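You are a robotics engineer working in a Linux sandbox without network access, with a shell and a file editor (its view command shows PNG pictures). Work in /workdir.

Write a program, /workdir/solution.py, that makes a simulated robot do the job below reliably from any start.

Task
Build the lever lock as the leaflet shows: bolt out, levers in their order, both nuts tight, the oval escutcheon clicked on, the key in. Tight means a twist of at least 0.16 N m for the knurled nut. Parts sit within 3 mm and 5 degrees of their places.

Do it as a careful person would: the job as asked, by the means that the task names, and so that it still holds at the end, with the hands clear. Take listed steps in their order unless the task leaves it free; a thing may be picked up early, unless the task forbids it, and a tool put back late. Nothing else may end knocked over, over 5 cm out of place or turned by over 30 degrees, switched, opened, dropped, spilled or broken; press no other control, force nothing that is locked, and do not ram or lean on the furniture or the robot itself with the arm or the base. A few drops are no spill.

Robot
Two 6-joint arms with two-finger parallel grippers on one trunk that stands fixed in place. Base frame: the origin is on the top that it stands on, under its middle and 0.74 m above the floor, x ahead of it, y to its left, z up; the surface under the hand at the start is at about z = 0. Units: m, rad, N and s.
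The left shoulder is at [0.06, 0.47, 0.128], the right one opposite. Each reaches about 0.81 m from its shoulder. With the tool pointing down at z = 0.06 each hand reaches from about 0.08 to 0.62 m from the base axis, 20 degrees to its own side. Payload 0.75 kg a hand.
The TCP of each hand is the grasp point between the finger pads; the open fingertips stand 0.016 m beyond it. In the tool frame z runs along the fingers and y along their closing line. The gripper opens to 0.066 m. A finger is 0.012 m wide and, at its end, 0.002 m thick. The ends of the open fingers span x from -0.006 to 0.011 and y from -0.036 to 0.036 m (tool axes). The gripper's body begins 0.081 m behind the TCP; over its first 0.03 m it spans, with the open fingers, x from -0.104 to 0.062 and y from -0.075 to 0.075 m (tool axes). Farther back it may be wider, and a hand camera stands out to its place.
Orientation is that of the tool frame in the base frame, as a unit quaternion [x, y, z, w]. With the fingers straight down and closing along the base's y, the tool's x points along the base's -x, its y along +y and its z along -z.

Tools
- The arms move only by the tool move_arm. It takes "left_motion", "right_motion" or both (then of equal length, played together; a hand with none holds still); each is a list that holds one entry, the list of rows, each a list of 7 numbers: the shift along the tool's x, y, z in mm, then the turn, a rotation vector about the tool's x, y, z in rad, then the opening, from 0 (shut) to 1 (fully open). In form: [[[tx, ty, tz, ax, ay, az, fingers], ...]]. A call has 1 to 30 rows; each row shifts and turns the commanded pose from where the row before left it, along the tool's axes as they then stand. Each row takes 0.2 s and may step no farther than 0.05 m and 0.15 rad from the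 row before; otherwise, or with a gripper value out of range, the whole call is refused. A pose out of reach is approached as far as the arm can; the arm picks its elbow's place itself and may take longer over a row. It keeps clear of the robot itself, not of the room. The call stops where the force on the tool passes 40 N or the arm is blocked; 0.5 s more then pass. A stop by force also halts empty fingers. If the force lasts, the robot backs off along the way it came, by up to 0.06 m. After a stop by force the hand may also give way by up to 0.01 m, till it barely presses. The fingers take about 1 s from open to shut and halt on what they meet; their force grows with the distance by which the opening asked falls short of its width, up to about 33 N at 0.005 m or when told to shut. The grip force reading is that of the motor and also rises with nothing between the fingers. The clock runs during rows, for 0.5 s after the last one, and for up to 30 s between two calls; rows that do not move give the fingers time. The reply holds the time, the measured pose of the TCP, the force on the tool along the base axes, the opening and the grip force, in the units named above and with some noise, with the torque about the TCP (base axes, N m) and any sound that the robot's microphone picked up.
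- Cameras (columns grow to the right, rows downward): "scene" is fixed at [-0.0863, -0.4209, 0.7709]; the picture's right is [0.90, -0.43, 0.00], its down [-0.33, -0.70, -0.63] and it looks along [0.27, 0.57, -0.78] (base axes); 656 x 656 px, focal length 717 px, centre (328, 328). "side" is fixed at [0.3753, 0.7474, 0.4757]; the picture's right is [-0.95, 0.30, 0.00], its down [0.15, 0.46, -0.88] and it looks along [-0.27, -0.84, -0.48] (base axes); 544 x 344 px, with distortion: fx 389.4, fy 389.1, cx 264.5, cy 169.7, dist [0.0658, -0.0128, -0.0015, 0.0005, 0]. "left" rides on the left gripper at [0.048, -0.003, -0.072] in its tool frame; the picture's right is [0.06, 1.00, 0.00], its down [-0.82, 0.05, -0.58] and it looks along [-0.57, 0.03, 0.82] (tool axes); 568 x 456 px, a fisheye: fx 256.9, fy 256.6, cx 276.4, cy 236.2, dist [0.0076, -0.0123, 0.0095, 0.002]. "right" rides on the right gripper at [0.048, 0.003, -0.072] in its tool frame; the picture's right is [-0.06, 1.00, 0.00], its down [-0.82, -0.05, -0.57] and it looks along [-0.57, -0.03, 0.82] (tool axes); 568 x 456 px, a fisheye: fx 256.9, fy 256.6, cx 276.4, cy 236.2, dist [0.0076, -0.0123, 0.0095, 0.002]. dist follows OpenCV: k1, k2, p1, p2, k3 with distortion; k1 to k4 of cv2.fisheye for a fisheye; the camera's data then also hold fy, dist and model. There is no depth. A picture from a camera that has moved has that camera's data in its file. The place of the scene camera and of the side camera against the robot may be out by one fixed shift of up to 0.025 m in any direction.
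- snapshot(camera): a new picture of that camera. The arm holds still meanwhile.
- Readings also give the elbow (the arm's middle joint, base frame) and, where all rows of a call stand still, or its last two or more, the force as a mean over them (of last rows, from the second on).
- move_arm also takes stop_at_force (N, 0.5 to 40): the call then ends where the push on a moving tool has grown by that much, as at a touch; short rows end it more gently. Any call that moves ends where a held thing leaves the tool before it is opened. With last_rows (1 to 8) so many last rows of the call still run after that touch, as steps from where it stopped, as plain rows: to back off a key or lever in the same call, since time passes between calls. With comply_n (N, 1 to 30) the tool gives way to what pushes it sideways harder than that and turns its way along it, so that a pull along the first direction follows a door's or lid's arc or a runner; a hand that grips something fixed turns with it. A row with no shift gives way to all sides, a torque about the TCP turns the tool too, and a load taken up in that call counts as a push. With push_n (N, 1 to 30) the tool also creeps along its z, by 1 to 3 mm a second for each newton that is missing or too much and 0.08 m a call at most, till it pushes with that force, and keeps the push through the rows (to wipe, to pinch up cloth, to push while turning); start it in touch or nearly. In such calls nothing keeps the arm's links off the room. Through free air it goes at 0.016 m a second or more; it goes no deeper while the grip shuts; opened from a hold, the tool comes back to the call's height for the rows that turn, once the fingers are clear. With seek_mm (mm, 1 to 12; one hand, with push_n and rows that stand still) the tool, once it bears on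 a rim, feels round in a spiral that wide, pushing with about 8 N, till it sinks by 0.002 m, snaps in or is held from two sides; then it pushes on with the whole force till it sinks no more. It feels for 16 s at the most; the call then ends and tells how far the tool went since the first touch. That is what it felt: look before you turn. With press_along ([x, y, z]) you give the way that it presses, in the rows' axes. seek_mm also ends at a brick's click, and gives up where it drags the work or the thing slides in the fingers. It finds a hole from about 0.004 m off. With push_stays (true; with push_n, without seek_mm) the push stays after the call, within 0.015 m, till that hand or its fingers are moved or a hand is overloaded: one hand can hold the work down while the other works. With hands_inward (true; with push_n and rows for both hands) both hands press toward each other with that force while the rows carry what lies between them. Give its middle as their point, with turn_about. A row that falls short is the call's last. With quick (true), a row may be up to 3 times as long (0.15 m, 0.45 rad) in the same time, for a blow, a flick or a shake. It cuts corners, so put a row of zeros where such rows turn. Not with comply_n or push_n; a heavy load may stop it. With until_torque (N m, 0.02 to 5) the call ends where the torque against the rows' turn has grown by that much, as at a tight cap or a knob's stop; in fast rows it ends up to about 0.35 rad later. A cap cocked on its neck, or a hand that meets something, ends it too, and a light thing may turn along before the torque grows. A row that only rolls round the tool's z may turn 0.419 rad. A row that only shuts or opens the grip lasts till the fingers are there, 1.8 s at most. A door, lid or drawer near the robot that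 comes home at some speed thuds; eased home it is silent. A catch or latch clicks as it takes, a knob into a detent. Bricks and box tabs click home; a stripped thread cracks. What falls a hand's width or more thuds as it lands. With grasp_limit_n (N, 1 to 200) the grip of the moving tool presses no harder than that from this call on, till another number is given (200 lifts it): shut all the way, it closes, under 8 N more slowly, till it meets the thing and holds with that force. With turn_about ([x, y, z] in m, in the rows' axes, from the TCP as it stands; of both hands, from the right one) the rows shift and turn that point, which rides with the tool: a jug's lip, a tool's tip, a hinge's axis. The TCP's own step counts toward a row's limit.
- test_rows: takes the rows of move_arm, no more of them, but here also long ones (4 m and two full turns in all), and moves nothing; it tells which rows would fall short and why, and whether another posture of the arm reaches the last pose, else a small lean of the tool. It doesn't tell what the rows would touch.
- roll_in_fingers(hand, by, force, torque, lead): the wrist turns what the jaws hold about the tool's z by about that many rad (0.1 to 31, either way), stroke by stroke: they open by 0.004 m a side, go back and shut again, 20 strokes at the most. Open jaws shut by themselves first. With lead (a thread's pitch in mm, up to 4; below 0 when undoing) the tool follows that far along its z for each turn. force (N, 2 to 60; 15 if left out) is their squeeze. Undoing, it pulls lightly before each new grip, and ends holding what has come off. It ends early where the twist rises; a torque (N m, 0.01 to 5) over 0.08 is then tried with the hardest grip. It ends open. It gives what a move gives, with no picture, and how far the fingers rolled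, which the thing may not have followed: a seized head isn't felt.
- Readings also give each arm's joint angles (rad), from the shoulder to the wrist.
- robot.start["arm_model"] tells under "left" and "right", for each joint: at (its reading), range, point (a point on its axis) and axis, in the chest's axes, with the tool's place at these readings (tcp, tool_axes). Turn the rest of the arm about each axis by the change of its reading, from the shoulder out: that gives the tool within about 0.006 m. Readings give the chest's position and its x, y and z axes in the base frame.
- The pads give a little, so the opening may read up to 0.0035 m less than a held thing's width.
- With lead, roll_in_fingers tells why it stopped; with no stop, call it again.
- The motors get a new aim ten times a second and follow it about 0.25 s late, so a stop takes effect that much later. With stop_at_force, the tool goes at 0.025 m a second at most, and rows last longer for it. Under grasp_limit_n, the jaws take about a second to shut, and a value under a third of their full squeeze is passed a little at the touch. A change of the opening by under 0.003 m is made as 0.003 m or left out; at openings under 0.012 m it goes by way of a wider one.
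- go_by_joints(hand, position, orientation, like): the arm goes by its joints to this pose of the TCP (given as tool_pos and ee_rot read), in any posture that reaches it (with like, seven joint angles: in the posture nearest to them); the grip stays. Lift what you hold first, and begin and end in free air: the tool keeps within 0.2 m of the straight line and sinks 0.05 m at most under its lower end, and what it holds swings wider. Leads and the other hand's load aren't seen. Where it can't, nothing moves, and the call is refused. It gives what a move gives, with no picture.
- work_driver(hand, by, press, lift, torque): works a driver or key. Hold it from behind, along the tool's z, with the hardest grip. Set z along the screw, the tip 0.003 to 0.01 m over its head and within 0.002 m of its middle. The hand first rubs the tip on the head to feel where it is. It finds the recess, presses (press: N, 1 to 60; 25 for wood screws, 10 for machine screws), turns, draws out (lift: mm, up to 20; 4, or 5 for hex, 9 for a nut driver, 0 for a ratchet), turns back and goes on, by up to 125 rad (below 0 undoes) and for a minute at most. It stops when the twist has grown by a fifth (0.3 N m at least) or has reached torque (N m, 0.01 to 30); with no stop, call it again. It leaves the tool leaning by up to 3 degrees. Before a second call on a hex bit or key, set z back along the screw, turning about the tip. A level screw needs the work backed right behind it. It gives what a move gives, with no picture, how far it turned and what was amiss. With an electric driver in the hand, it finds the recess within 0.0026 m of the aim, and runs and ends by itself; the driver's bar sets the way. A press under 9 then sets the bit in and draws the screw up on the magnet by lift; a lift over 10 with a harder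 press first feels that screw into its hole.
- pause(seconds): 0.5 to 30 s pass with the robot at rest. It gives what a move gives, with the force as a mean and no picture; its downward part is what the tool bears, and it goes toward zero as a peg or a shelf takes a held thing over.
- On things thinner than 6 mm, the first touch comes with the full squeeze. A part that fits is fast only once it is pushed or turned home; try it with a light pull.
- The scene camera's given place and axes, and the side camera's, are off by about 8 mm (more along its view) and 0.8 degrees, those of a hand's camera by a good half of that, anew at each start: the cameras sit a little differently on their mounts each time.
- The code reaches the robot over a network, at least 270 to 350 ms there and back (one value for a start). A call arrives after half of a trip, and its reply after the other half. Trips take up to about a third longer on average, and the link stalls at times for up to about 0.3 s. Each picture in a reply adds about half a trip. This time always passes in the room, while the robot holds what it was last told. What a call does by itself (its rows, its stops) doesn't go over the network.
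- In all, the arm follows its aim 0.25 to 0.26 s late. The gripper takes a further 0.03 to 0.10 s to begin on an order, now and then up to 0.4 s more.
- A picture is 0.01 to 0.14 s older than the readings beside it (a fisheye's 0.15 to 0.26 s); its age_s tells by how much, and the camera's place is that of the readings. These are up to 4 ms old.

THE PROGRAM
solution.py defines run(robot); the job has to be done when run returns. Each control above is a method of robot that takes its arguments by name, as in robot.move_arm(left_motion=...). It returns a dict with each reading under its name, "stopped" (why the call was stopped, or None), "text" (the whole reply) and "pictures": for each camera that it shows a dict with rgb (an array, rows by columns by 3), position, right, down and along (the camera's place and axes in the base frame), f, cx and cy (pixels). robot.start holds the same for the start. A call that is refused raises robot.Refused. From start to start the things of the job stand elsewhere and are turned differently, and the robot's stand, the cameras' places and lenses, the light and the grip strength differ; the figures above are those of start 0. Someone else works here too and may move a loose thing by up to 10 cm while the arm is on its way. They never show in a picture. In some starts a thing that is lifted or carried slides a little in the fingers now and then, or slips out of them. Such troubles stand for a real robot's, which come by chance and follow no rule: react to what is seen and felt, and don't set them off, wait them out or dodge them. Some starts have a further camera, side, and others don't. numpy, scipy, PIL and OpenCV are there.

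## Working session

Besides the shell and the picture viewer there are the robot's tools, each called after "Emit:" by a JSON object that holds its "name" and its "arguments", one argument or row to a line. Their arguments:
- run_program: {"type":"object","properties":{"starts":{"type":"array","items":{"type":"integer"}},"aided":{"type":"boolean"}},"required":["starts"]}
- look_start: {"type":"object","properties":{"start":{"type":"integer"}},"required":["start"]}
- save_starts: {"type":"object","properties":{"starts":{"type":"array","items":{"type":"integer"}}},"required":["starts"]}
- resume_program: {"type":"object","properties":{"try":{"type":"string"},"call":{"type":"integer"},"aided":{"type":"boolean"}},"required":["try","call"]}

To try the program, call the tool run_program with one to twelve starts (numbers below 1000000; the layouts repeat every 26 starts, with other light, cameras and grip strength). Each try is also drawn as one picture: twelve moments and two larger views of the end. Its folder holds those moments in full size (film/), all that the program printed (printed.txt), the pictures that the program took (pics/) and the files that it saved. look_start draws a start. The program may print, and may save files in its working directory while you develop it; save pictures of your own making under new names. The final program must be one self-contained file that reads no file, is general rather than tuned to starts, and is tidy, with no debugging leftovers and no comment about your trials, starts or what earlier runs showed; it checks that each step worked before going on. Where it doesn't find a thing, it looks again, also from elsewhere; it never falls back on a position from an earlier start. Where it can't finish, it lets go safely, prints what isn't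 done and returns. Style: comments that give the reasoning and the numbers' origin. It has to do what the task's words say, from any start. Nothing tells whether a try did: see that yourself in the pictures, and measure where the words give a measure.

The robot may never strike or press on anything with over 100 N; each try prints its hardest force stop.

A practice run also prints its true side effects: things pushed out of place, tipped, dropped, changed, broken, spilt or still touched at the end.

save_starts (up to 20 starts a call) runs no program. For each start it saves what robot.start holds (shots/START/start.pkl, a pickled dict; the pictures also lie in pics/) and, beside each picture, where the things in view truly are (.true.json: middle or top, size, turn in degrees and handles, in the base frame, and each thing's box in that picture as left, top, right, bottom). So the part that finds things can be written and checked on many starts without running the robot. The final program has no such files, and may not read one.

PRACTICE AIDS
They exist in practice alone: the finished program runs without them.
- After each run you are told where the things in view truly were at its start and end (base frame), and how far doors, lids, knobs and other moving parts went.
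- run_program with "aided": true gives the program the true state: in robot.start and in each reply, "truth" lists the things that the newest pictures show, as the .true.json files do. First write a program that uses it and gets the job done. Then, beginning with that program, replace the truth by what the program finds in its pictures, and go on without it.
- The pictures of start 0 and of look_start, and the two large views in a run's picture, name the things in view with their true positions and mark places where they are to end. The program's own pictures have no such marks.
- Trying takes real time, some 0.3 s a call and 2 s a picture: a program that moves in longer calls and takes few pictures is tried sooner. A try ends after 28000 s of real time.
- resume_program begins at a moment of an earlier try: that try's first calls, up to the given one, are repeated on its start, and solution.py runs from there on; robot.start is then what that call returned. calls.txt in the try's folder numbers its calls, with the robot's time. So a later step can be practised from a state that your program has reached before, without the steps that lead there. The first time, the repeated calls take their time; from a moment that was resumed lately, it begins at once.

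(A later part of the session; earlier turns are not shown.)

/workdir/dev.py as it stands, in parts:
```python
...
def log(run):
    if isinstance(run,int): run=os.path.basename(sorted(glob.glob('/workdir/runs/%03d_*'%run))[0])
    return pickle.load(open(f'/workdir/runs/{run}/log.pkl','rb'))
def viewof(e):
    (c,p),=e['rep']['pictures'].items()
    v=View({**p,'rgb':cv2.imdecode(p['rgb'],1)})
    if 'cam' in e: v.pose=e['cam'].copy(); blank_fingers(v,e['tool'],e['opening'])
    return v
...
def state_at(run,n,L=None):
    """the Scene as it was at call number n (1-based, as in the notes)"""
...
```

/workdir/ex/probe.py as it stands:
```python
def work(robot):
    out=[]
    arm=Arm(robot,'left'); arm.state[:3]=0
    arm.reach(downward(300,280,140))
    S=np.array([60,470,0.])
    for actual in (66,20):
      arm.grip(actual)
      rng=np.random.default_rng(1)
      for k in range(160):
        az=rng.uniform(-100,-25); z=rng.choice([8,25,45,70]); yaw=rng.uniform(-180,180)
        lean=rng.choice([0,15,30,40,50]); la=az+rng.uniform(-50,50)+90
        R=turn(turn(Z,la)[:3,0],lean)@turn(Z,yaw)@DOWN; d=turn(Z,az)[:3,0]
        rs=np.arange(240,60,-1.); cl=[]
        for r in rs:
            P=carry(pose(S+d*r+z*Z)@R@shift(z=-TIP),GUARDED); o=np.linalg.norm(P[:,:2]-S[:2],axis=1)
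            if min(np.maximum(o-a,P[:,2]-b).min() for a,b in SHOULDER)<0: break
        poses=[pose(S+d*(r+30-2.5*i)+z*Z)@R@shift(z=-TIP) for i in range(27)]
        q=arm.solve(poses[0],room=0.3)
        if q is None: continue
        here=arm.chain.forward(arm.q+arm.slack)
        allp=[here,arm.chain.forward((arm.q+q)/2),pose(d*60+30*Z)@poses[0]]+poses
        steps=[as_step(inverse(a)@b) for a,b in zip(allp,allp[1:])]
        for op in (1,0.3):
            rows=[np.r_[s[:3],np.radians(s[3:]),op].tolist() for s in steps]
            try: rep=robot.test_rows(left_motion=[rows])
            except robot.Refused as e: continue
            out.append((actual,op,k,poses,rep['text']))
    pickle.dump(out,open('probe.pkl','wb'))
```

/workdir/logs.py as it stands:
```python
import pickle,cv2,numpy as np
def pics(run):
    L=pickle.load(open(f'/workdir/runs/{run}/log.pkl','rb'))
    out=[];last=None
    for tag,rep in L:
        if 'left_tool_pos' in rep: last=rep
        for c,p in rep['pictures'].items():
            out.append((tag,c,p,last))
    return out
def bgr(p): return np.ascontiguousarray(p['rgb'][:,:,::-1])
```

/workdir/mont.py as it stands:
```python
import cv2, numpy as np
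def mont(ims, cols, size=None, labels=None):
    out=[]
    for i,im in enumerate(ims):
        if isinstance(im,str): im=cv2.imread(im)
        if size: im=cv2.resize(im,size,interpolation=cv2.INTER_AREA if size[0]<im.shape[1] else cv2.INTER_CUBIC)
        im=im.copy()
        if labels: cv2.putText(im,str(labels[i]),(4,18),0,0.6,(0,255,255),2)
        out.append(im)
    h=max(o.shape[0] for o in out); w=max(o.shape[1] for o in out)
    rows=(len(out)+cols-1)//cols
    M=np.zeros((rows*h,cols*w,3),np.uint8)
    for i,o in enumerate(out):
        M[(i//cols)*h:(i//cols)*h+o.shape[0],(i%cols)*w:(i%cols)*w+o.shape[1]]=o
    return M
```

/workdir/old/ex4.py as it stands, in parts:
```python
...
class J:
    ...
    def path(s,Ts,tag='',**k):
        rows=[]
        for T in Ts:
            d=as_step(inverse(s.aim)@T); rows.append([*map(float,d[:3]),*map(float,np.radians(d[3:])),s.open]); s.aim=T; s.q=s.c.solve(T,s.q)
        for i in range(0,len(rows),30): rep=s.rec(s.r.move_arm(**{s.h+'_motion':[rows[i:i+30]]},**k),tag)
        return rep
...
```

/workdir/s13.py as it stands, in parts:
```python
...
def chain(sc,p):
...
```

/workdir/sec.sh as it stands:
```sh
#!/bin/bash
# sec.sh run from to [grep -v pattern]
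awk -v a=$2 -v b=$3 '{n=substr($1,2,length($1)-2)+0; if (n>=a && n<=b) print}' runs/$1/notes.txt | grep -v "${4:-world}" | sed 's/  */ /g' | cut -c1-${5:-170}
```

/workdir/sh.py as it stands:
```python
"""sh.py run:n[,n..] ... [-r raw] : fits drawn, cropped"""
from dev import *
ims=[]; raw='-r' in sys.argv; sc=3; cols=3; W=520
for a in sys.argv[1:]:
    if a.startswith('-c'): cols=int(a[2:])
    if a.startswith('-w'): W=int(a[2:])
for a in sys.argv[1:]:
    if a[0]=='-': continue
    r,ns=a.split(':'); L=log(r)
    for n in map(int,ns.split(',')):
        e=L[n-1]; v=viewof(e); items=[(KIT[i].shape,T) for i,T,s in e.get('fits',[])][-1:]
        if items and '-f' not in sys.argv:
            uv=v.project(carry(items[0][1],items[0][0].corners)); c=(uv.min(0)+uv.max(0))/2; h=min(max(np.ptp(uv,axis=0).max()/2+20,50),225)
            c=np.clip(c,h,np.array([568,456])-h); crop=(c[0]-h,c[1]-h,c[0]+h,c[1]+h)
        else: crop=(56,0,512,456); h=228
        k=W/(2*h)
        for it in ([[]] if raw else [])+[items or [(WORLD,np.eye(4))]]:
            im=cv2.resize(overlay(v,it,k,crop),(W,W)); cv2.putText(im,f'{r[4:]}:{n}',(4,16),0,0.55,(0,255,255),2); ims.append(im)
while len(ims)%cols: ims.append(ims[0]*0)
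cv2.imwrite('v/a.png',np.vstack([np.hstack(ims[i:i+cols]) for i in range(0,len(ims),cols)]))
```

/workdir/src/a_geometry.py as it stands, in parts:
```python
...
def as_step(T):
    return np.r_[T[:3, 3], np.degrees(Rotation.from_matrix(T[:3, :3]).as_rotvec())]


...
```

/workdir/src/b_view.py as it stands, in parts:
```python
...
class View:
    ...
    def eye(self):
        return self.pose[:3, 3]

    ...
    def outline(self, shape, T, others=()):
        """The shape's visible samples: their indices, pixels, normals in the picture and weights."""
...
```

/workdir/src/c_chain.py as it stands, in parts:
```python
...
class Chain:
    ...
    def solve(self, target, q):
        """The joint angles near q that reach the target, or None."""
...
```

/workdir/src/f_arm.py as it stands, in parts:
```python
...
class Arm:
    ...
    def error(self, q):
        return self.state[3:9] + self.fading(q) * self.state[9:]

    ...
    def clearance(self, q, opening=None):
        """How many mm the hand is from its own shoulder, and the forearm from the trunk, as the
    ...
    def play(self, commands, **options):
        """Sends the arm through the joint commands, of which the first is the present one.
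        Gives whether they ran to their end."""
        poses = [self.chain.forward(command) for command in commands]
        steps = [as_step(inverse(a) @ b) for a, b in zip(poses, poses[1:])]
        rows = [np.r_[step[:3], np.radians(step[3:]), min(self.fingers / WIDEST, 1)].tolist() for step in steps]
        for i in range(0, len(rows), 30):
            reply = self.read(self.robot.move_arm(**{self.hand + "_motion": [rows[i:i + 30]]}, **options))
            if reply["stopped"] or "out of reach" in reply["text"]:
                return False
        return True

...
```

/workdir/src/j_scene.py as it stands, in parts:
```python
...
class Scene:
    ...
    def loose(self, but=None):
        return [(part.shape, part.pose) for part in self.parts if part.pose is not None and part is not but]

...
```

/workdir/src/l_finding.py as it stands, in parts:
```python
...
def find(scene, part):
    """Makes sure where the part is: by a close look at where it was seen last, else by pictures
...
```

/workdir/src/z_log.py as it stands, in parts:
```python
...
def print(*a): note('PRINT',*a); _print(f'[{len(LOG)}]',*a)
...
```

```bash
cd /workdir && sed -i 's/grep -v "/grep -Ev "/' sec.sh && ./sec.sh 022_start82 394 445 'xx' 150 | head -75
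```

```text
[394] world 0.58 n116 jump [-0.09 0.52 -0.59 -0.01 0.11 0.02]
[394] track cap 0.69 n871 d [ 1.24 2.56 2.04 0.06 -0.08 0.11] | err [1.2 2.6 2.5] yaw 0.1 tilt 0.1/0
[396] move 12.7 miss [ 0.87 -1.23 -0.18] 0.19deg F [0.4, -0.8, 0.1] open 66.0
[397] world 0.59 n182 jump [ 0.22 -1.09 1.47 0.31 0.11 -0.05]
[397] track cap 0.64 n1342 d [ 1.19 2.57 1.79 0.08 -0.04 0.08] | err [1.2 2.6 2.3] yaw 0.1 tilt 0.1/0
[397] PRINT Trouble: the cap is not down in its place
[397] -- put_away
[398] grip 70.0 -> 66.0 0.1
[398] -- put_away
[398] -- find
[399] move 5.7 miss [ 0.22 0.53 -0.98] 0.25deg F [-0.4, -0.5, -0.7] open 66.0
[400] world 0.57 n172 jump [ 0.1 0.57 0.05 -0.03 0.01 0.08]
[400] examine cap at [ 1. 3. 27.] 1 [(0.58, 10), (0.54, 20), (0.53, 8), (0.52, 9)] | err [-1. 4.2 8.2] yaw -0.1 tilt 10.7/0
[402] move 10.4 miss [-0.11 0.48 -0.1 ] 0.16deg F [0.3, 0.5, -0.8] open 66.0
[403] world 0.57 n84 jump [ 1.93 -2.29 -0.84 0.13 0.15 -0.46]
[403] examine cap at [ 1. 3. 27.] 2 [(0.45, 4), (0.44, 4), (0.43, 8), (0.43, 8)] | err [2.7 1.6 2.5] yaw -179.9 tilt 4.1/0
[403] inspect cap False [ 1.2 2.6 32.3] y0 t0
[404] move 87.3 miss [ 0.37 0.04 -2.02] 0.20deg F [0.4, 0.4, -0.9] open 66.0
[405] world 0.76 n237 jump [-0.24 0.89 0.14 0.09 -0.09 0.3 ]
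[406] move 12.6 miss [-0.1 -0.02 0.96] 0.16deg F [0.2, -1.6, 0.1] open 66.0
[407] world 0.72 n281 jump [ 1.03 1.18 0.45 -0.04 0.19 0. ]
[409] move 15.0 miss [-0.2 0.92 1.65] 0.29deg F [-0.7, 1.8, -1.6] open 66.0
[410] world 0.73 n305 jump [ 4.58 -1.04 -1.35 -0.22 0.43 0.06]
[410] examine cap at [ 6. 16. 6.] 3 [(0.73, 0), (0.73, 0), (0.73, 0), (0.73, 0)] | err [0.6 1.3 0.8] yaw 0.2 tilt 0.6/0
[410] examine cap at [-108. -136. 6.] 3 [(0.43, 0), (0.39, 11), (0.39, 62), (0.38, 0)] | err [-120.6 -148.6 -12.8] yaw -111.2 tilt 0.5/0
[410] examine cap at [-112. -374. -6.] 3 [(0.24, 40), (0.19, 0), (0.18, 0), (0.17, 38)] | err [-118.3 -384.1 4.8] yaw -119.5 tilt 40.3/0
[410] examine cap at [-130. 224. 6.] 3 [(0.53, 35), (0.46, 35), (0.32, 35), (0.24, 45)] | err [-133.6 210.2 14.6] yaw -84.1 tilt 35.6/0
[410] search cap [-133.6 210.2 44.6] y-84 t36
[410] inspect cap False [-133.6 210.2 44.6] y-84 t36
[410] examine cap at [ 6. 16. 6.] 3 [(0.73, 0), (0.73, 0), (0.73, 0), (0.73, 0)] | err [0.6 1.3 0.8] yaw 0.2 tilt 0.6/0
[410] examine cap at [-108. -136. 6.] 3 [(0.43, 0), (0.39, 11), (0.39, 62), (0.38, 0)] | err [-120.6 -148.6 -12.8] yaw -111.2 tilt 0.5/0
[410] examine cap at [-112. -374. -6.] 3 [(0.24, 40), (0.19, 0), (0.18, 0), (0.17, 38)] | err [-118.3 -384.1 4.8] yaw -119.5 tilt 40.3/0
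[410] examine cap at [-130. 224. 6.] 3 [(0.53, 35), (0.46, 35), (0.32, 35), (0.24, 45)] | err [-133.6 210.2 14.6] yaw -84.1 tilt 35.6/0
[410] search cap None
[412] move 295.6 miss [ 0.12 -1.21 -1.82] 0.99deg F [0.4, 0.7, 0.1] open 66.0
[413] move 371.0 miss [-0.23 -3.84 -6.3 ] 1.37deg F [-2.3, -4.2, -1.0] open 66.0
[414] world 0.56 n274 jump [ 0.07 0.54 -1.06 -0.2 -0.14 -0.07]
[415] move 113.7 miss [ 0.8 2. -3.94] 0.14deg F [2.8, 2.6, 0.7] open 66.0
[416] world 0.91 n79 jump [ 0.3 -0.23 0.44 0.07 0.09 0.02]
[417] move 199.2 miss [ 0.27 -0.72 -0.27] 0.61deg F [0.6, 1.7, -0.6] open 66.0
[418] world 0.49 n430 jump [-0.11 0.1 0.21 -0.01 0.01 -0.06]
[419] move 333.5 miss [-0.58 0.67 -0.48] 1.21deg F [1.1, 0.6, 0.3] open 66.0
[420] move 317.4 miss [-1.22 -0.6 -4.69] 1.16deg F [-1.6, 0.3, -1.0] open 66.0
[421] world 0.53 n352 jump [ 0.89 0.33 -0.67 -0.05 0.18 -0.08]
[422] move 180.3 miss [ 0.64 -0.99 -0.44] 0.71deg F [1.5, -0.3, 0.0] open 66.0
[423] world 0.60 n238 jump [ 0.96 1.97 -0.81 -0.2 0.09 -0.01]
[424] move 200.0 miss [1.35 1.28 1.04] 1.06deg F [0.3, 1.4, 0.8] open 66.0
[425] world 0.50 n505 jump [-0.29 1.06 1.47 -0.25 0.11 -0.04]
[425] examine cap at [-14. -2. 6.] 6 [(0.77, 0), (0.75, 35), (0.74, 9), (0.7, 24)] | err [-2.2 8.4 9.5] yaw 0.2 tilt 0.9/0
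[425] examine cap at [-108. -134. 6.] 6 [(0.23, 0), (0.23, 0), (0.2, 0), (0.19, 0)] | err [-112.2 -155.1 -12.3] yaw -80.5 tilt 0.1/0
[425] examine cap at [-130. 234. 6.] 6 [(0.2, 10), (0.16, 8), (0.14, 21), (0.13, 36)] | err [-142.6 235.7 -8.6] yaw -70.9 tilt 10.2/0
[425] search cap [-2.2 8.4 39.5] y0 t0
[426] move 176.7 miss [-0.74 2.14 -4.84] 1.21deg F [0.1, 0.4, -0.7] open 66.0
[427] examine cap at [-2. 8. 34.] 1 [(0.64, 0), (0.61, 0), (0.59, 4), (0.58, 10)] | err [ 1.7 -0.4 2.8] yaw -179.7 tilt 0.2/0
[429] move 13.4 miss [ 0.25 -0.59 1.13] 0.60deg F [0.4, -1.5, 0.4] open 66.0
[430] world 0.52 n230 jump [ 4.04 -0.07 0.89 -0.11 0.24 0.13]
[430] examine cap at [-2. 8. 34.] 2 [(0.55, 0), (0.48, 0), (0.42, 34), (0.41, 10)] | err [-1.7 7.6 8.9] yaw 0.3 tilt 0.2/0
[432] move 12.6 miss [-0.05 1.61 -1.45] 0.40deg F [-0.3, 0.4, -1.7] open 66.0
[433] world 0.67 n213 jump [ 2.82 0.19 -0.27 0.17 0.77 -0.01]
[433] examine cap at [-2. 8. 34.] 3 [(0.5, 1), (0.5, 0), (0.49, 0), (0.48, 11)] | err [0.8 0.4 0.7] yaw 0.4 tilt 2.0/0
[433] inspect cap True [ 0.8 0.4 30.7] y0 t0
[433] -- check_seat
[434] world 0.63 n232 jump [-0.08 -0.84 -0.21 -0.15 0.08 -0.04]
[434] track cap 0.70 n478 d [1.26 1.34 1.71 0.12 0.17 0.26] | err [1.3 1.3 2.2] yaw 0.3 tilt 0.2/0
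[435] move 10.9 miss [-1.36 0.67 0.93] 0.14deg F [-1.5, 2.5, -1.0] open 66.0
[436] world 0.67 n217 jump [ 0.13 0.22 0.4 -0.01 -0.02 0.04]
[436] track cap 0.63 n946 d [1.22 0.66 2.07 0.15 0.09 0.23] | err [1.2 0.6 2.6] yaw 0.2 tilt 0.2/0
[438] move 12.9 miss [ 0.98 -0.94 0.01] 0.31deg F [0.3, 0.2, 0.1] open 66.0
[439] world 0.63 n118 jump [ 1.84 1.28 0.59 -0.28 -0.03 0.16]
[439] track cap 0.54 n1377 d [1.02 1.33 0.86 0.36 0.28 0.26] | err [1.1 1.3 1.4] yaw 0.3 tilt 0.5/0
[439] ===== nut 1861 s
[439] -- find
[441] move 279.9 miss [ -3.6 -1.47 -15.74] 1.85deg F [-0.5, 0.5, -1.4] open 66.0
[442] world 0.77 n92 jump [ 0.55 -0.38 1.5 -0.03 -0. -0.18]
[442] examine nut at [ 160. -267. -4.] 1 [(1.04, 179), (1.04, 179), (0.96, 0), (0.95, 0)] | err [ 0.9 -0.5 0.1] yaw -0.6 tilt 179.8/180
```

```bash
cd /workdir && ./sec.sh 022_start82 442 446 'xx' 190 | head -20; python3 sh.py 022_start82:392,394,397 -c3 -w560 -f
```

```text
[442] world 0.77 n92 jump [ 0.55 -0.38 1.5 -0.03 -0. -0.18]
[442] examine nut at [ 160. -267. -4.] 1 [(1.04, 179), (1.04, 179), (0.96, 0), (0.95, 0)] | err [ 0.9 -0.5 0.1] yaw -0.6 tilt 179.8/180
[442] inspect nut True [ 159.9 -266.5 -4.9] y0 t180
[442] take right 2.3 lean 37 [-10.41 -0. -0.49 -0. 37.5 -0. ] 39.4 [ -12. -105. 11.7 0. 90. 0. ] 9.9s
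[442] -- pick
[442] PRINT Trouble: no clear way for the left hand
[442] -- put_away
[443] grip 70.0 -> 66.0 0.1
[443] PRINT Trouble: out of the left arm's reach
[443] -- put_away
[444] grip 70.0 -> 66.0 0.0
[444] PRINT Trouble: out of the left arm's reach
[444] -- put_away
[445] grip 70.0 -> 66.0 0.0
[445] PRINT Trouble: out of the left arm's reach
[445] -- put_away
[446] grip 70.0 -> 66.0 0.0
[446] PRINT Trouble: out of the left arm's reach
[446] -- put_away
```

View /workdir/v/a.png

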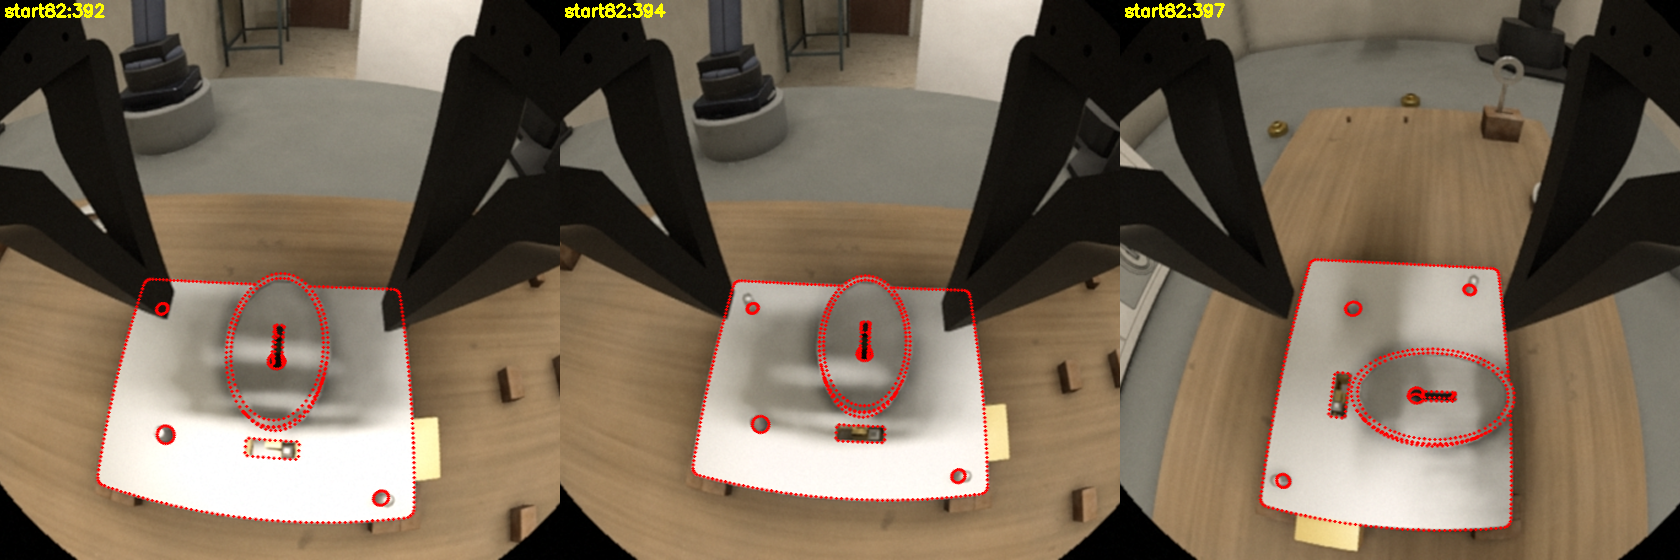

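```bash
cd /workdir && cat > t.py <<'E'
from dev import *
L=log('022_start82')
for n in (440,441):
    e=L[n-1]; print(n,e['kind'],e['rep']['text'][:400].replace('\n',' ')); print(e.get('goal'),e.get('q1'))
sc=state_at('022_start82',442,L); a=sc.left
print(a.q,a.error(a.q),a.chain.limits.T,as_step(a.tool),a.solve(a.tool,a.q,0.1),a.clearance(a.q))
E
python3 t.py; cat src/c_chain.py; ./sec.sh 022_start81 305 400 'world|grip' 150 | head -70
```

```text
440 move_arm time_s: 1315.4 left_tool_pos: [0.4212, -0.1027, 0.0545] left_ee_rot: [0.683, -0.682, 0.176, 0.193] left_wrist_force: [-2.3, 2.9, -0.8] left_torque: [-0.02, -0.04, -0.05] left_opening: 0.066 left_finger_force: 0.0 left_joint angles: [0.913, 1.169, 0.0, 0.281, 0.347, 1.29, 2.454] left_elbow: [0.2432, 0.233, 0.1909] right_tool_pos: [0.3203, -0.4294, 0.1976] right_ee_rot: [-0.027, 1.0, 0.009, 0.007] r
None None
441 move_arm time_s: 1316.7 left_tool_pos: [0.4199, -0.1008, 0.0409] left_ee_rot: [0.689, -0.679, 0.167, 0.191] left_wrist_force: [-0.5, 0.5, -1.4] left_torque: [0.0, 0.0, 0.03] left_opening: 0.066 left_finger_force: 0.1 left_joint angles: [0.911, 1.159, 0.0, 0.342, 0.349, 1.258, 2.452] left_elbow: [0.243, 0.2339, 0.1938] right_tool_pos: [0.3203, -0.4294, 0.1976] right_ee_rot: [-0.027, 1.0, 0.009, 0.007] right
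[0.91 1.1  0.42 0.35 1.22 2.43] [0.91 1.16 0.34 0.35 1.26 2.45]
[0.91 1.16 0.34 0.35 1.26 2.45] [ 0.01 -0.   -0.   -0.02  0.    0.  ] [[-3.05 -1.82  0.03 -3.05 -1.83 -3.05]
 [ 3.05  1.22  3.11  3.05  2.2   3.05]] [ 157.23 -231.86   28.87  111.15 -110.04   27.09] [0.91 1.16 0.34 0.35 1.26 2.45] 290.39946899870574

# --------------------------------------------------------------------------------------
# Kinematics
# --------------------------------------------------------------------------------------

MOVING = [0, 1, 3, 4, 5, 6]         # the third of the seven joints in the readings is a dummy
DOWN = turn(Y, 180)                 # fingers straight down, closing along y, camera towards -x


class Chain:
    """An arm's six joints as arm_model gives them; joint angles are in radians."""

    def __init__(self, start, hand):
        model = start["arm_model"][hand]
        chest = pose(1000 * np.array(start["chest position"]))
        self.zero = np.array(model["at"])[MOVING]
        self.limits = np.array(model["range"])[MOVING]
        self.points = carry(chest, 1000 * np.array(model["point"])[MOVING])
        self.axes = unit(np.array(model["axis"])[MOVING])
        axes = Rotation.from_matrix(np.array(model["tool_axes"]).T).as_matrix()
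        self.tool = chest @ pose(1000 * np.array(model["tcp"]), axes)
        self.skews = np.cross(self.axes[:, None], np.eye(3)).transpose(0, 2, 1)

    def spread(self, q):
        """The tool's pose, and a point on each joint's axis and that axis, at the angles q."""
        angle = (q - self.zero)[:, None, None]
        turns = np.eye(3) + np.sin(angle) * self.skews + (1 - np.cos(angle)) * self.skews @ self.skews
        R, p = np.eye(3), np.zeros(3)
        points, axes = np.empty((6, 3)), np.empty((6, 3))
        for i in range(6):
            points[i], axes[i] = R @ self.points[i] + p, R @ self.axes[i]
            R = R @ turns[i]
            p = points[i] - R @ self.points[i]
        return pose(p, R) @ self.tool, points, axes

    def forward(self, q):
        return self.spread(q)[0]

    def jacobian(self, q):
        """The tool's pose, and its shift (mm) and turn (rad) in base axes per radian of each joint."""
        T, points, axes = self.spread(q)
        return T, np.vstack([np.cross(axes, T[:3, 3] - points).T, axes.T])

    def solve(self, target, q):
        """The joint angles near q that reach the target, or None."""
        scale = np.r_[1, 1, 1, 200, 200, 200]
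        for _ in range(30):
            T, J = self.jacobian(q)
            miss = scale * np.r_[target[:3, 3] - T[:3, 3],
                                 Rotation.from_matrix(target[:3, :3] @ T[:3, :3].T).as_rotvec()]
            if np.abs(miss).max() < 0.005:
                return q
            J = J * scale[:, None]
            step = np.linalg.solve(J.T @ J + np.eye(6), J.T @ miss)
            q = q + step * min(1, 0.6 / np.abs(step).max())
        return None

[305] move 20.0 miss [-1.2 1.94 -9.97] 1.08deg F [0.5, -1.6, -2.3] open 39.1
[306] hand cap 0.72 n379 d [-0.35 -0.14 0.11 0. 0.27 0.17] seat [ -6.63 -148.71 -12.84 0.82 0.66 0.24] | err [0.5 0.2 0.7] yaw 0.2 tilt 1.1/1
[306] -- lead_in
[307] move 104.8 miss [ 0.13 -0.85 0.07] 0.22deg F [1.4, -1.9, -1.9] open 39.1
[309] move 50.4 miss [-1.18 1.04 1.13] 0.16deg F [-0.6, -2.2, -2.2] open 39.1
[310] hand cap 0.70 n382 d [-0.01 0. -0.02 0.03 -0.04 0.06] seat [-1.15 0.98 22.16 -0.12 -0.08 -0.06] | err [0.8 1. 0.7] yaw -0.1 tilt 0.1/0
[311] move 6.3 miss [-1.26 0.55 3.11] 0.21deg F [-1.4, 2.6, -2.3] open 39.1
[312] move 3.4 miss [-0.25 -0.45 1.31] 0.42deg F [-1.7, 1.4, -1.2] open 39.1
[313] move 1.4 miss [ 0.44 -0.25 0.5 ] 0.15deg F [0.4, 0.1, -1.5] open 39.1
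[314] hand cap 0.69 n381 d [-0.08 0.07 0.04 0.02 0.05 -0.12] seat [ 0.33 -0.47 16.65 -0.17 -0.03 -0.11] | err [0.3 0.6 1.2] yaw -0.1 tilt 0.2/0
[315] move 10.6 miss [ 1.75 -3.08 7.48] 1.05deg F [-0.7, 0.5, 7.8] open 39.1
[316] hand cap 0.69 n380 d [ 0.02 0.03 -0.04 0.02 -0.12 -0.01] seat [ 1.95 -3.34 13.77 -0.95 -0.57 0.15] | err [-0.1 0.8 1.3] yaw 0.2 tilt 1.1/1
[316] -- wiggle
[319] move 6.8 miss [ 0.3 -2.06 0.11] 0.36deg F [1.5, -1.7, -2.6] open 39.1
[320] move 4.3 miss [ 0.23 -0.94 1.45] 0.24deg F [-0.5, -0.7, -1.9] open 39.1
[321] hand cap 0.68 n378 d [-0. -0.03 0.01 -0.07 -0.21 -0.02] seat [ 0.45 -0.8 7.28 -0.1 -0.13 0.05] | err [-0.6 0.2 0.8] yaw 0.1 tilt 0.2/0
[322] move 7.3 miss [ 0.41 -0.57 1.44] 0.33deg F [-2.1, 1.4, -0.6] open 39.1
[323] hand cap 0.69 n373 d [-0.01 0.02 0.02 0.02 0. 0. ] seat [ 0.43 -0.65 1.5 -0.35 0.01 0.09] | err [0.4 0.4 1. ] yaw 0.1 tilt 0.3/0
[325] move 35.0 miss [1.45 0.21 0.4 ] 0.13deg F [0.9, -1.0, 0.1] open 52.0
[326] -- check_seat
[327] track cap 0.68 n432 d [0.99 2.11 1.51 0.1 0.03 0.09] | err [1. 3.1 2. ] yaw 0.1 tilt 0.1/0
[328] move 17.1 miss [-0.64 1.35 1.62] 0.26deg F [-0.7, 1.2, -0.5] open 66.0
[329] track cap 0.65 n870 d [0.9 1.84 1.27 0.15 0.03 0.08] | err [0.9 2.8 1.8] yaw 0.1 tilt 0.2/0
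[331] move 12.8 miss [ 1.14 -0.15 -0.46] 0.13deg F [-0.7, 0.8, -0.8] open 66.0
[332] track cap 0.57 n1354 d [0.78 2.05 0.98 0.11 0.08 0.1 ] | err [0.8 3. 1.5] yaw 0.1 tilt 0.1/0
[332] PRINT Trouble: the cap is not down in its place
[332] -- put_away
[333] -- put_away
[333] -- find
[334] move 1.2 miss [-1.85 -1.15 -1.21] 0.30deg F [0.3, -0.3, -0.3] open 66.0
[335] examine cap at [ 1. 2. 26.] 1 [(0.54, 0), (0.49, 8), (0.48, 6), (0.47, 8)] | err [1.3 3.8 2. ] yaw -180.0 tilt 0.1/0
[337] move 12.6 miss [0.26 0.25 0.12] 0.20deg F [0.4, -1.3, -0.3] open 66.0
[338] examine cap at [ 1. 2. 26.] 2 [(0.52, 0), (0.51, 9), (0.43, 7), (0.43, 11)] | err [1.7 4.1 3.4] yaw -179.8 tilt 0.4/0
[340] move 16.3 miss [-0.15 0.65 0.96] 0.13deg F [0.4, 1.2, -1.1] open 66.0
[341] examine cap at [ 1. 2. 26.] 3 [(0.55, 0), (0.5, 9), (0.45, 10), (0.44, 6)] | err [1.4 4.4 4.2] yaw -180.0 tilt 0.4/0
[341] inspect cap True [ 1.4 3.4 34.2] y-180 t0
[341] take left 7.5 lean 0 [-19.65 7.9 22.97 180. -0. -0. ] 56 None 0.0s
[341] -- pick
[343] move 29.3 miss [ 0.18 0.04 -0.73] 0.12deg F [0.0, 1.6, 0.9] open 55.9
[344] track cap 0.43 n446 d [ 0.57 0.68 -1.77 -0.31 0.23 0.14] | err [0.8 3.7 2.5] yaw -179.9 tilt 0.4/0
[344] rating 0.55
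[345] move 33.5 miss [ 1.72 -0.59 0.6 ] 0.38deg F [1.5, -1.4, 0.9] open 55.9
[346] track cap 0.40 n422 d [ 0.21 0.58 -0.2 -0.1 0.15 0.16] | err [0.6 3.1 2.3] yaw -179.7 tilt 0.2/0
[346] PRINT Trouble: the cap is not where it was
[346] -- put_away
[348] move 9.3 miss [-0.51 0.59 -2.66] 0.55deg F [0.5, -0.7, -1.3] open 60.0
[348] -- put_away
[348] -- find
[349] move 30.9 miss [ 0.41 0.68 -0.23] 0.15deg F [1.0, -0.9, 0.1] open 66.0
[350] examine cap at [ 1. 3. 27.] 1 [(0.62, 10), (0.6, 0), (0.59, 0), (0.52, 34)] | err [0.2 5. 6.2] yaw 7.0 tilt 10.6/0
[352] move 11.7 miss [-1.32 -0.06 0.75] 0.38deg F [0.0, -0.1, -0.5] open 66.0
[353] examine cap at [ 1. 3. 27.] 2 [(0.56, 7), (0.5, 6), (0.5, 0), (0.49, 0)] | err [-0.5 1. 9.5] yaw 0.8 tilt 7.7/0
[355] move 15.2 miss [-1.33 0.19 0.28] 0.20deg F [-0.7, 0.4, 0.4] open 66.0
[356] examine cap at [ 1. 3. 27.] 3 [(0.45, 0), (0.44, 8), (0.44, 10), (0.42, 9)] | err [0.8 3.3 1.3] yaw -179.9 tilt 0.1/0
[356] inspect cap False [ 0.8 2.7 32.5] y-180 t0
[357] move 87.6 miss [-0.09 -0.52 -1.22] 0.24deg F [0.6, -0.8, -1.0] open 66.0
[360] move 17.2 miss [1.34 0.76 0.04] 0.32deg F [0.2, -0.1, -0.1] open 66.0
[363] move 13.3 miss [ 1.41 -1.14 0. ] 0.50deg F [0.5, 0.0, 0.0] open 66.0
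[364] examine cap at [-52. -2. 6.] 3 [(0.48, 0), (0.48, 0), (0.48, 21), (0.47, 6)] | err [-32.7 18.2 1.2] yaw -180.0 tilt 1.0/0
[364] examine cap at [ 0. 18. 6.] 3 [(0.73, 1), (0.73, 1), (0.73, 1), (0.73, 1)] | err [-0.2 1.9 1.3] yaw 0.1 tilt 1.6/0
[364] examine cap at [-108. -134. 6.] 3 [(0.32, 0), (0.32, 0), (0.32, 7), (0.3, 6)] | err [-113.9 -139.4 -10.1] yaw -100.6 tilt 0.4/0
[364] examine cap at [-130. 218. 6.] 3 [(0.29, 20), (0.29, 37), (0.26, 30), (0.24, 33)] | err [-135.7 226.8 0.6] yaw 153.5 tilt 20.5/0
[364] search cap None
[366] move 309.9 miss [-1.85 -0.22 -0.87] 1.15deg F [1.1, -0.8, 0.2] open 66.0
[367] move 370.6 miss [ 2.24 -3.05 -3.62] 1.19deg F [-1.7, -4.0, -0.9] open 66.0
[369] move 115.1 miss [ 1.51 0.89 -3.57] 0.35deg F [1.9, 2.3, 0.8] open 66.0
[371] move 200.7 miss [-0.05 0.04 -0.2 ] 0.44deg F [1.0, 0.4, 0.7] open 66.0
[373] move 332.2 miss [-2.73 -1.44 -0.69] 0.88deg F [-1.7, -1.0, -1.3] open 66.0
[374] move 326.4 miss [ 0.8 3.02 -3.23] 1.25deg F [-2.6, 2.8, -1.9] open 66.0
[376] move 175.8 miss [-0.62 -2.67 -3.9 ] 0.72deg F [-1.1, -0.4, -0.8] open 66.0
```

```bash
cd /workdir && cat > t.py <<'E'
from dev import *
ims=[]
for run,n in (('022_start82',392),('022_start81',327)):
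    L=log(run); sc=state_at(run,n-1,L); e=L[n-1]; v=viewof(e)
    for p,T in zip(sc.parts,e['parts']): p.pose=T
    idx,px,nr,w=v.outline(sc.world,np.eye(4),sc.loose())
    im=cv2.resize(v.rgb.astype(np.uint8)[:,:,::-1],None,fx=2,fy=2,interpolation=cv2.INTER_CUBIC)
    for u in px: cv2.circle(im,tuple(int(c*2+.5) for c in u),1,(0,0,255),-1)
    ims.append(cv2.rotate(im,cv2.ROTATE_180)[250:,100:1000])
cv2.imwrite('v/a.png',np.hstack(ims))
E
python3 t.py
```

```text
(no output)
```

View /workdir/v/a.png

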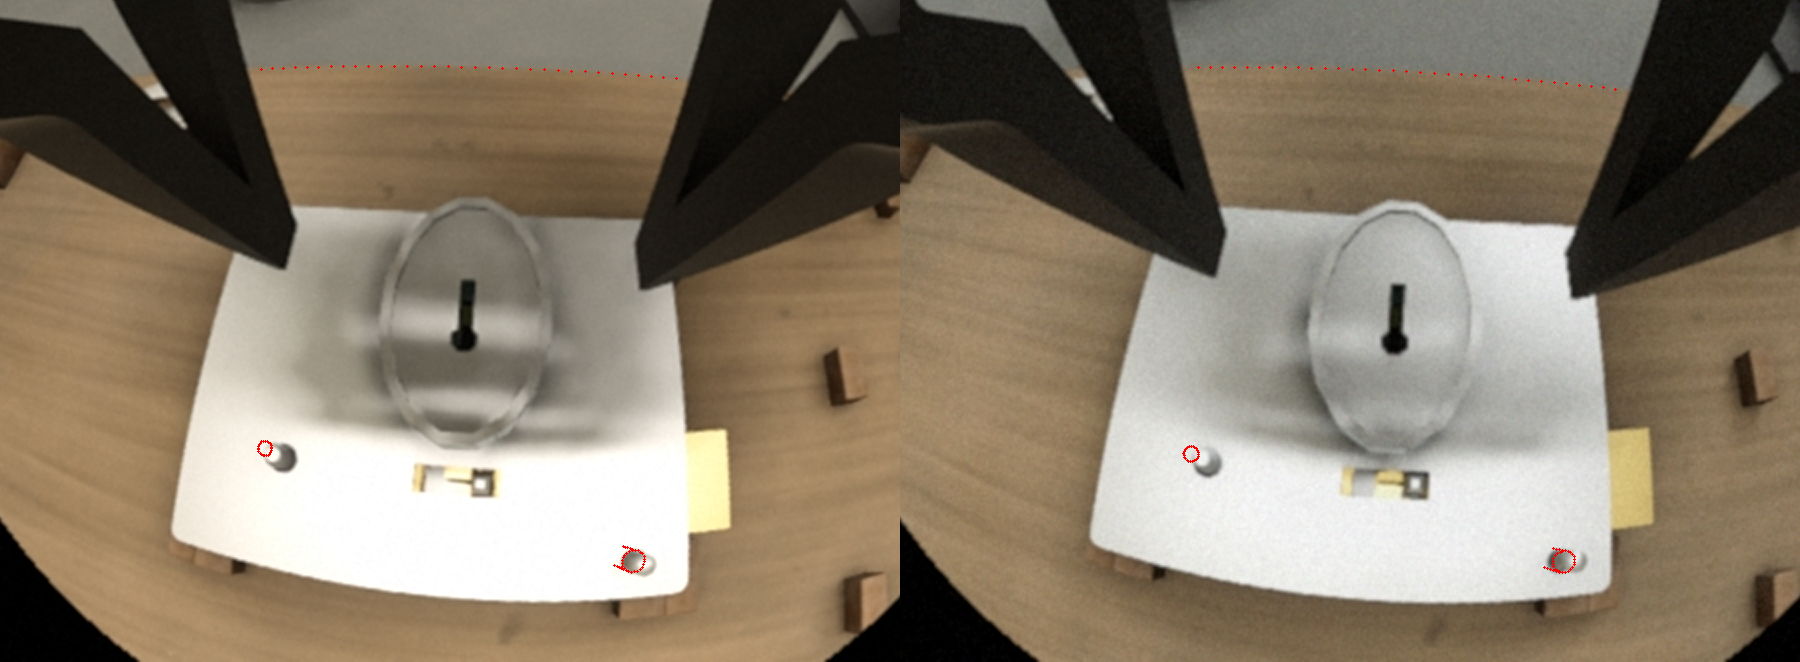

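```bash
cd /workdir && cat > t.py <<'E'
from dev import *
import re
mins=[]
for r in sorted(glob.glob('runs/022_*')):
    run=os.path.basename(r); L=log(run)
    for i,e in enumerate(L):
        rep=e['rep']
        for h in ('left','right'):
            if h+'_joint angles' in rep: mins.append((rep[h+'_joint angles'][3],run,i+1))
        if e['kind']=='move_arm' and (rep.get('stopped') or 'out of reach' in rep['text']):
            h='left' if 'left_motion' in e['args'] else 'right'
            t=rep['text']; k=t.find('out of reach')
            print(run,i+1,e['tag'],h,rep[h+'_joint angles'],np.round(rep[h+'_tool_pos'],3),'|',(rep.get('stopped') or t[max(0,k-80):k+160]).replace('\n',' ')[:230])
print(sorted(mins)[:12])
E
python3 t.py
```

```text
022_start59 353 cap left [1.152, 0.354, 0.0, 1.573, -0.007, 1.199, -2.002] [0.24 0.07 0.08] | stopped in row 8 (left hand): the held thing left the tool; the commanded pose is now the measured one
022_start59 413 nut right [1.157, 0.513, 0.0, 1.363, -0.058, 1.264, -1.239] [ 0.27 -0.03  0.07] | stopped in row 9 (right hand): the held thing left the tool; the commanded pose is now the measured one
022_start59 476 nut right [0.918, 0.271, 0.0, 1.789, -0.103, 1.166, -0.75] [ 0.31 -0.17  0.06] | stopped in row 7 (right hand): the held thing left the tool; the commanded pose is now the measured one
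022_start62 315 green lever left [1.157, -0.096, 0.0, 2.15, -0.04, 1.279, 2.749] [0.17 0.24 0.1 ] | stopped in row 9 (left hand): the held thing left the tool; the commanded pose is now the measured one
022_start72 113 ward block left [1.822, 0.134, 0.0, 2.08, -0.424, 1.093, -2.522] [0.05 0.15 0.05] | stopped in row 7 (left hand): the held thing left the tool; the commanded pose is now the measured one
022_start72 306 green lever left [1.185, 0.141, 0.0, 1.904, -0.079, 1.286, 2.791] [0.2  0.17 0.08] | stopped in row 11 (left hand): the held thing left the tool; the commanded pose is now the measured one
022_start81 458 cap left [0.857, 0.457, 0.0, 1.571, 0.353, 1.431, 0.698] [0.27 0.12 0.06] | stopped in row 5 (left hand): the force on the tool passed its limit at 42 N (the readings are from after the stop); the commanded pose is now the measured one
022_start81 702 cap left [0.782, 0.731, 0.0, 1.34, 0.644, 1.866, 0.592] [0.25 0.12 0.06] | stopped in row 4 (left hand): the arm was blocked; the commanded pose is now the measured one
022_start81 710 cap left [1.503, 0.756, 0.0, 1.344, -1.199, 1.25, -1.199] [ 0.27 -0.04  0.06] | stopped in row 4 (left hand): the force on the tool passed its limit at 50 N (the readings are from after the stop); the commanded pose is now the measured one
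[(0.274, '022_start62', 1), (0.281, '022_start82', 440), (0.302, '022_start82', 1), (0.311, '022_start73', 455), (0.333, '022_start82', 443), (0.333, '022_start82', 444), (0.342, '022_start82', 441), (0.342, '022_start82', 445), (0.346, '022_start82', 446), (0.346, '022_start82', 447), (0.347, '022_start82', 448), (0.347, '022_start82', 449)]
```

```bash
cd /workdir && ./sec.sh 022_start62 296 330 'world' 175 | grep -v "examine" | head -50; echo; ./sec.sh 022_start72 292 340 'world|move' 175 | head -40
```

```text
[296] hand black lever 0.78 n176 d [ 0.17 0. 0. 0.02 -0.65 0.13] seat [ 0.32 -0.39 12.72 -0.66 -0.1 0.26] | err [ 0.7 -0.4 0.2] yaw 0.3 tilt 0.7/1
[297] move 8.7 miss [ 0.42 -0.01 -0.2 ] 0.16deg F [-1.8, 1.0, -0.1] open 33.7
[298] hand black lever 0.78 n169 d [-0.03 0.01 0.07 0.05 0.12 0.07] seat [ 0.29 -0.05 3.17 0.19 -0.07 0.02] | err [ 0.8 -0.1 0. ] yaw 0.0 tilt 0.2/1
[299] grip 38.0 -> 38.0 0.1
[300] move 35.0 miss [-0.08 0.15 -3.23] 0.59deg F [-0.1, -2.2, -1.1] open 38.0
[301] grip 66.0 -> 65.7 0.0
[301] -- check_seat
[302] track black lever 0.82 n186 d [-0.1 -0.08 -0.38 -0.05 -0.35 -0.6 ] | err [ 0.7 -0. 0.3] yaw 0.4 tilt 0.4/0
[302] ===== green lever 1282 s
[302] take left 17.3 lean 10 [ -0.3 25.84 12.85 -122.05 122.05 10.68] 44.6 None 0.1s
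[302] -- pick
[303] move 248.4 miss [ 0.64 -1.14 0.73] 0.99deg F [0.8, -0.5, -0.1] open 44.9
[304] track green lever 0.94 n178 d [ 0.3 -0.85 1.05 -0.02 -0.16 -0.18] | err [ 0.4 -0.4 1.3] yaw -0.0 tilt 0.2/0
[304] rating 1.22
[305] move 33.2 miss [0.15 0.51 0.35] 0.19deg F [0.4, 0.5, -0.3] open 44.9
[306] track green lever 0.93 n169 d [ 0.11 -0.21 -0.02 0.18 0.02 -0.01] | err [ 0.6 -0.6 1.4] yaw -0.0 tilt 0.2/0
[307] move 12.3 miss [ 1.34 -0.33 0.31] 0.30deg F [0.0, 0.0, 0.1] open 44.9
[308] move 1.4 miss [ 0.31 -0.95 0.32] 0.46deg F [0.3, -0.9, 0.0] open 44.9
[309] move 1.0 miss [-0.65 0.42 -0.64] 0.48deg F [0.0, 1.2, 0.4] open 44.9
[310] grip 0 -> 27.7 32.9
[311] move 20.0 miss [-0.88 1.68 -0.29] 0.58deg F [1.1, -1.0, -0.3] open 27.7
[312] hand green lever 0.88 n143 d [ 0.56 -0.18 -0.09 -0.42 0.2 0.25] seat [-104.19 259.89 14.59 0.43 -0.21 0.19] | err [ 0.4 -0.1 1. ] yaw 0.2 tilt 0.5/1
[312] -- lead_in
[312] PRINT Trouble: the green lever cannot be seated as it is held
[312] -- put_away
[313] move 12.5 miss [-0.04 0.56 -0.62] 0.51deg F [-0.4, 1.5, -0.8] open 27.7
[314] hand green lever 0.90 n143 d [ 0.04 -0.03 -0.03 -0.17 -0.03 0.01] seat [-104.1 260.62 26.45 0.45 -0.33 -0.28] | err [ 0.7 -0.4 0.9] yaw -0.3 tilt 0.6/1
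[314] -- set_down
[315] STOPPED move_arm stopped in row 9 (left hand): the held thing left the tool; the commanded pose is now the measured one
[315] move 373.1 miss [-128.34 232.05 62.56] 0.63deg F [-0.9, 1.2, -1.5] open 0.0
[315] PRINT Trouble: the left hand was stopped on its way
[315] -- put_away
[316] grip 4.0 -> 4.0 0.0
[316] -- put_away
[316] -- find
[317] move 24.8 miss [-0.62 0.24 -0.34] 0.14deg F [-0.7, 0.7, 0.5] open 66.0
[320] move 12.0 miss [ 0.59 0.77 -2.48] 0.50deg F [0.8, -2.2, 0.2] open 66.0
[321] inspect green lever False [-38.5 155.2 1.6] y-0 t1
[322] move 90.8 miss [-1.52 0.24 -0.93] 0.17deg F [-0.1, -1.4, 0.4] open 66.0
[325] move 11.0 miss [ 1.96 -0.35 0.26] 0.32deg F [0.5, -0.6, 0.7] open 66.0
[328] move 16.1 miss [-1.5 1.1 0.25] 0.17deg F [-0.9, 0.8, -0.9] open 66.0
[329] search green lever [-58.2 195. 2.6] y-3 t0
[330] move 98.7 miss [ 0.86 -1.86 2.45] 0.40deg F [0.1, -2.0, -0.1] open 66.0

[292] hand black lever 0.75 n168 d [-0.04 0.07 0.15 0.13 0.13 0.01] seat [ 0.23 -0.46 5.41 0.23 0.17 0.07] | err [-0.3 0.5 0.3] yaw 0.1 tilt 0.3/0
[293] grip 38.0 -> 37.7 0.1
[295] grip 66.0 -> 65.8 0.1
[295] -- check_seat
[296] track black lever 0.80 n189 d [-0.15 -0.19 0.12 -0.3 -0.51 -0.64] | err [-0.4 0.8 0.7] yaw 0.4 tilt 0.6/0
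[296] ===== green lever 1172 s
[296] take left 17.2 lean 10 [ -0.3 25.84 12.85 -122.05 122.05 10.68] 44.6 None 0.1s
[296] -- pick
[298] track green lever 0.91 n179 d [ 0.13 -0.9 0.65 0.2 -0.11 -0.05] | err [-1.7 0.7 1. ] yaw -0.0 tilt 0.2/0
[298] rating 1.17
[300] track green lever 0.87 n171 d [ 0.03 -0.25 -0.11 0.19 -0.02 -0.08] | err [-1.6 0.4 1. ] yaw -0.1 tilt 0.2/0
[303] grip 0 -> 27.7 32.9
[305] hand green lever 0.86 n148 d [-0.46 -0.16 0.05 -0.17 0.31 0.37] seat [-102.99 258.12 15.53 0.26 -0.44 0.21] | err [-1.4 0.1 0.9] yaw 0.2 tilt 0.5/0
[305] -- lead_in
[306] PRINT Trouble: the left hand was stopped on its way
[306] -- put_away
[307] grip 4.0 -> 4.0 0.1
[307] -- put_away
[307] -- find
[309] examine green lever at [-15. 75. 15.] 1 [(-0.15, 13), (-0.17, 20), (-0.24, 12), (-0.26, 22)] | err [ 33.7 -21.4 11.3] yaw -0.8 tilt 13.3/0
[312] examine green lever at [-15. 75. 15.] 2 [(-0.18, 171), (-0.22, 0), (-0.23, 24), (-0.26, 10)] | err [ 5.3 -32.7 1.6] yaw -4.5 tilt 171.0/0
[312] inspect green lever False [-15.7 87.6 13.7] y-0 t1
[320] examine green lever at [-36. 118. 6.] 3 [(1.22, 1), (1.22, 0), (1.22, 1), (1.22, 0)] | err [-1. 0.9 0.3] yaw -0.2 tilt 1.5/0
[320] search green lever [-38. 130.9 1.3] y7 t0
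[322] examine green lever at [-36. 118. 3.] 1 [(1.23, 1), (1.23, 1), (1.23, 0), (1.22, 0)] | err [-1.2 0.8 1.6] yaw -0.2 tilt 1.8/0
[322] inspect green lever True [-38.2 130.8 2.6] y7 t0
[322] take left 19.9 lean 10 [ 0.7 -3.36 14.87 -122.05 -122.05 -10.68] 27 None 0.1s
[322] -- pick
[325] track green lever 0.93 n192 d [ 0.54 -0.26 -0.76 0.09 -0.24 0.01] | err [-0.7 0.6 -0.5] yaw -0.2 tilt 0.3/0
[325] rating 0.86
[327] track green lever 0.92 n191 d [-0.09 -0.13 0.12 -0.15 -0.2 0.01] | err [-0.7 0.4 -0.4] yaw -0.2 tilt 0.3/0
[332] grip 0 -> 0.0 24.0
[332] PRINT Trouble: the grip missed the green lever
[332] -- put_away
[333] grip 4.0 -> 4.0 0.1
[334] -- put_away
[334] -- find
[336] examine green lever at [-35. 117. 3.] 1 [(1.05, 0), (1.05, 0), (1.05, 1), (1.04, 2)] | err [-0.8 0.3 -0.3] yaw -0.1 tilt 0.1/0
[336] inspect green lever True [-44.8 148.3 0.7] y19 t0
[336] take left 5.4 lean 8 [ 0.7 0.57 17.35 123.4 123.4 -8.09] 25 [ 90. -103. 0. 0. 0. 0.] 3.3s
```

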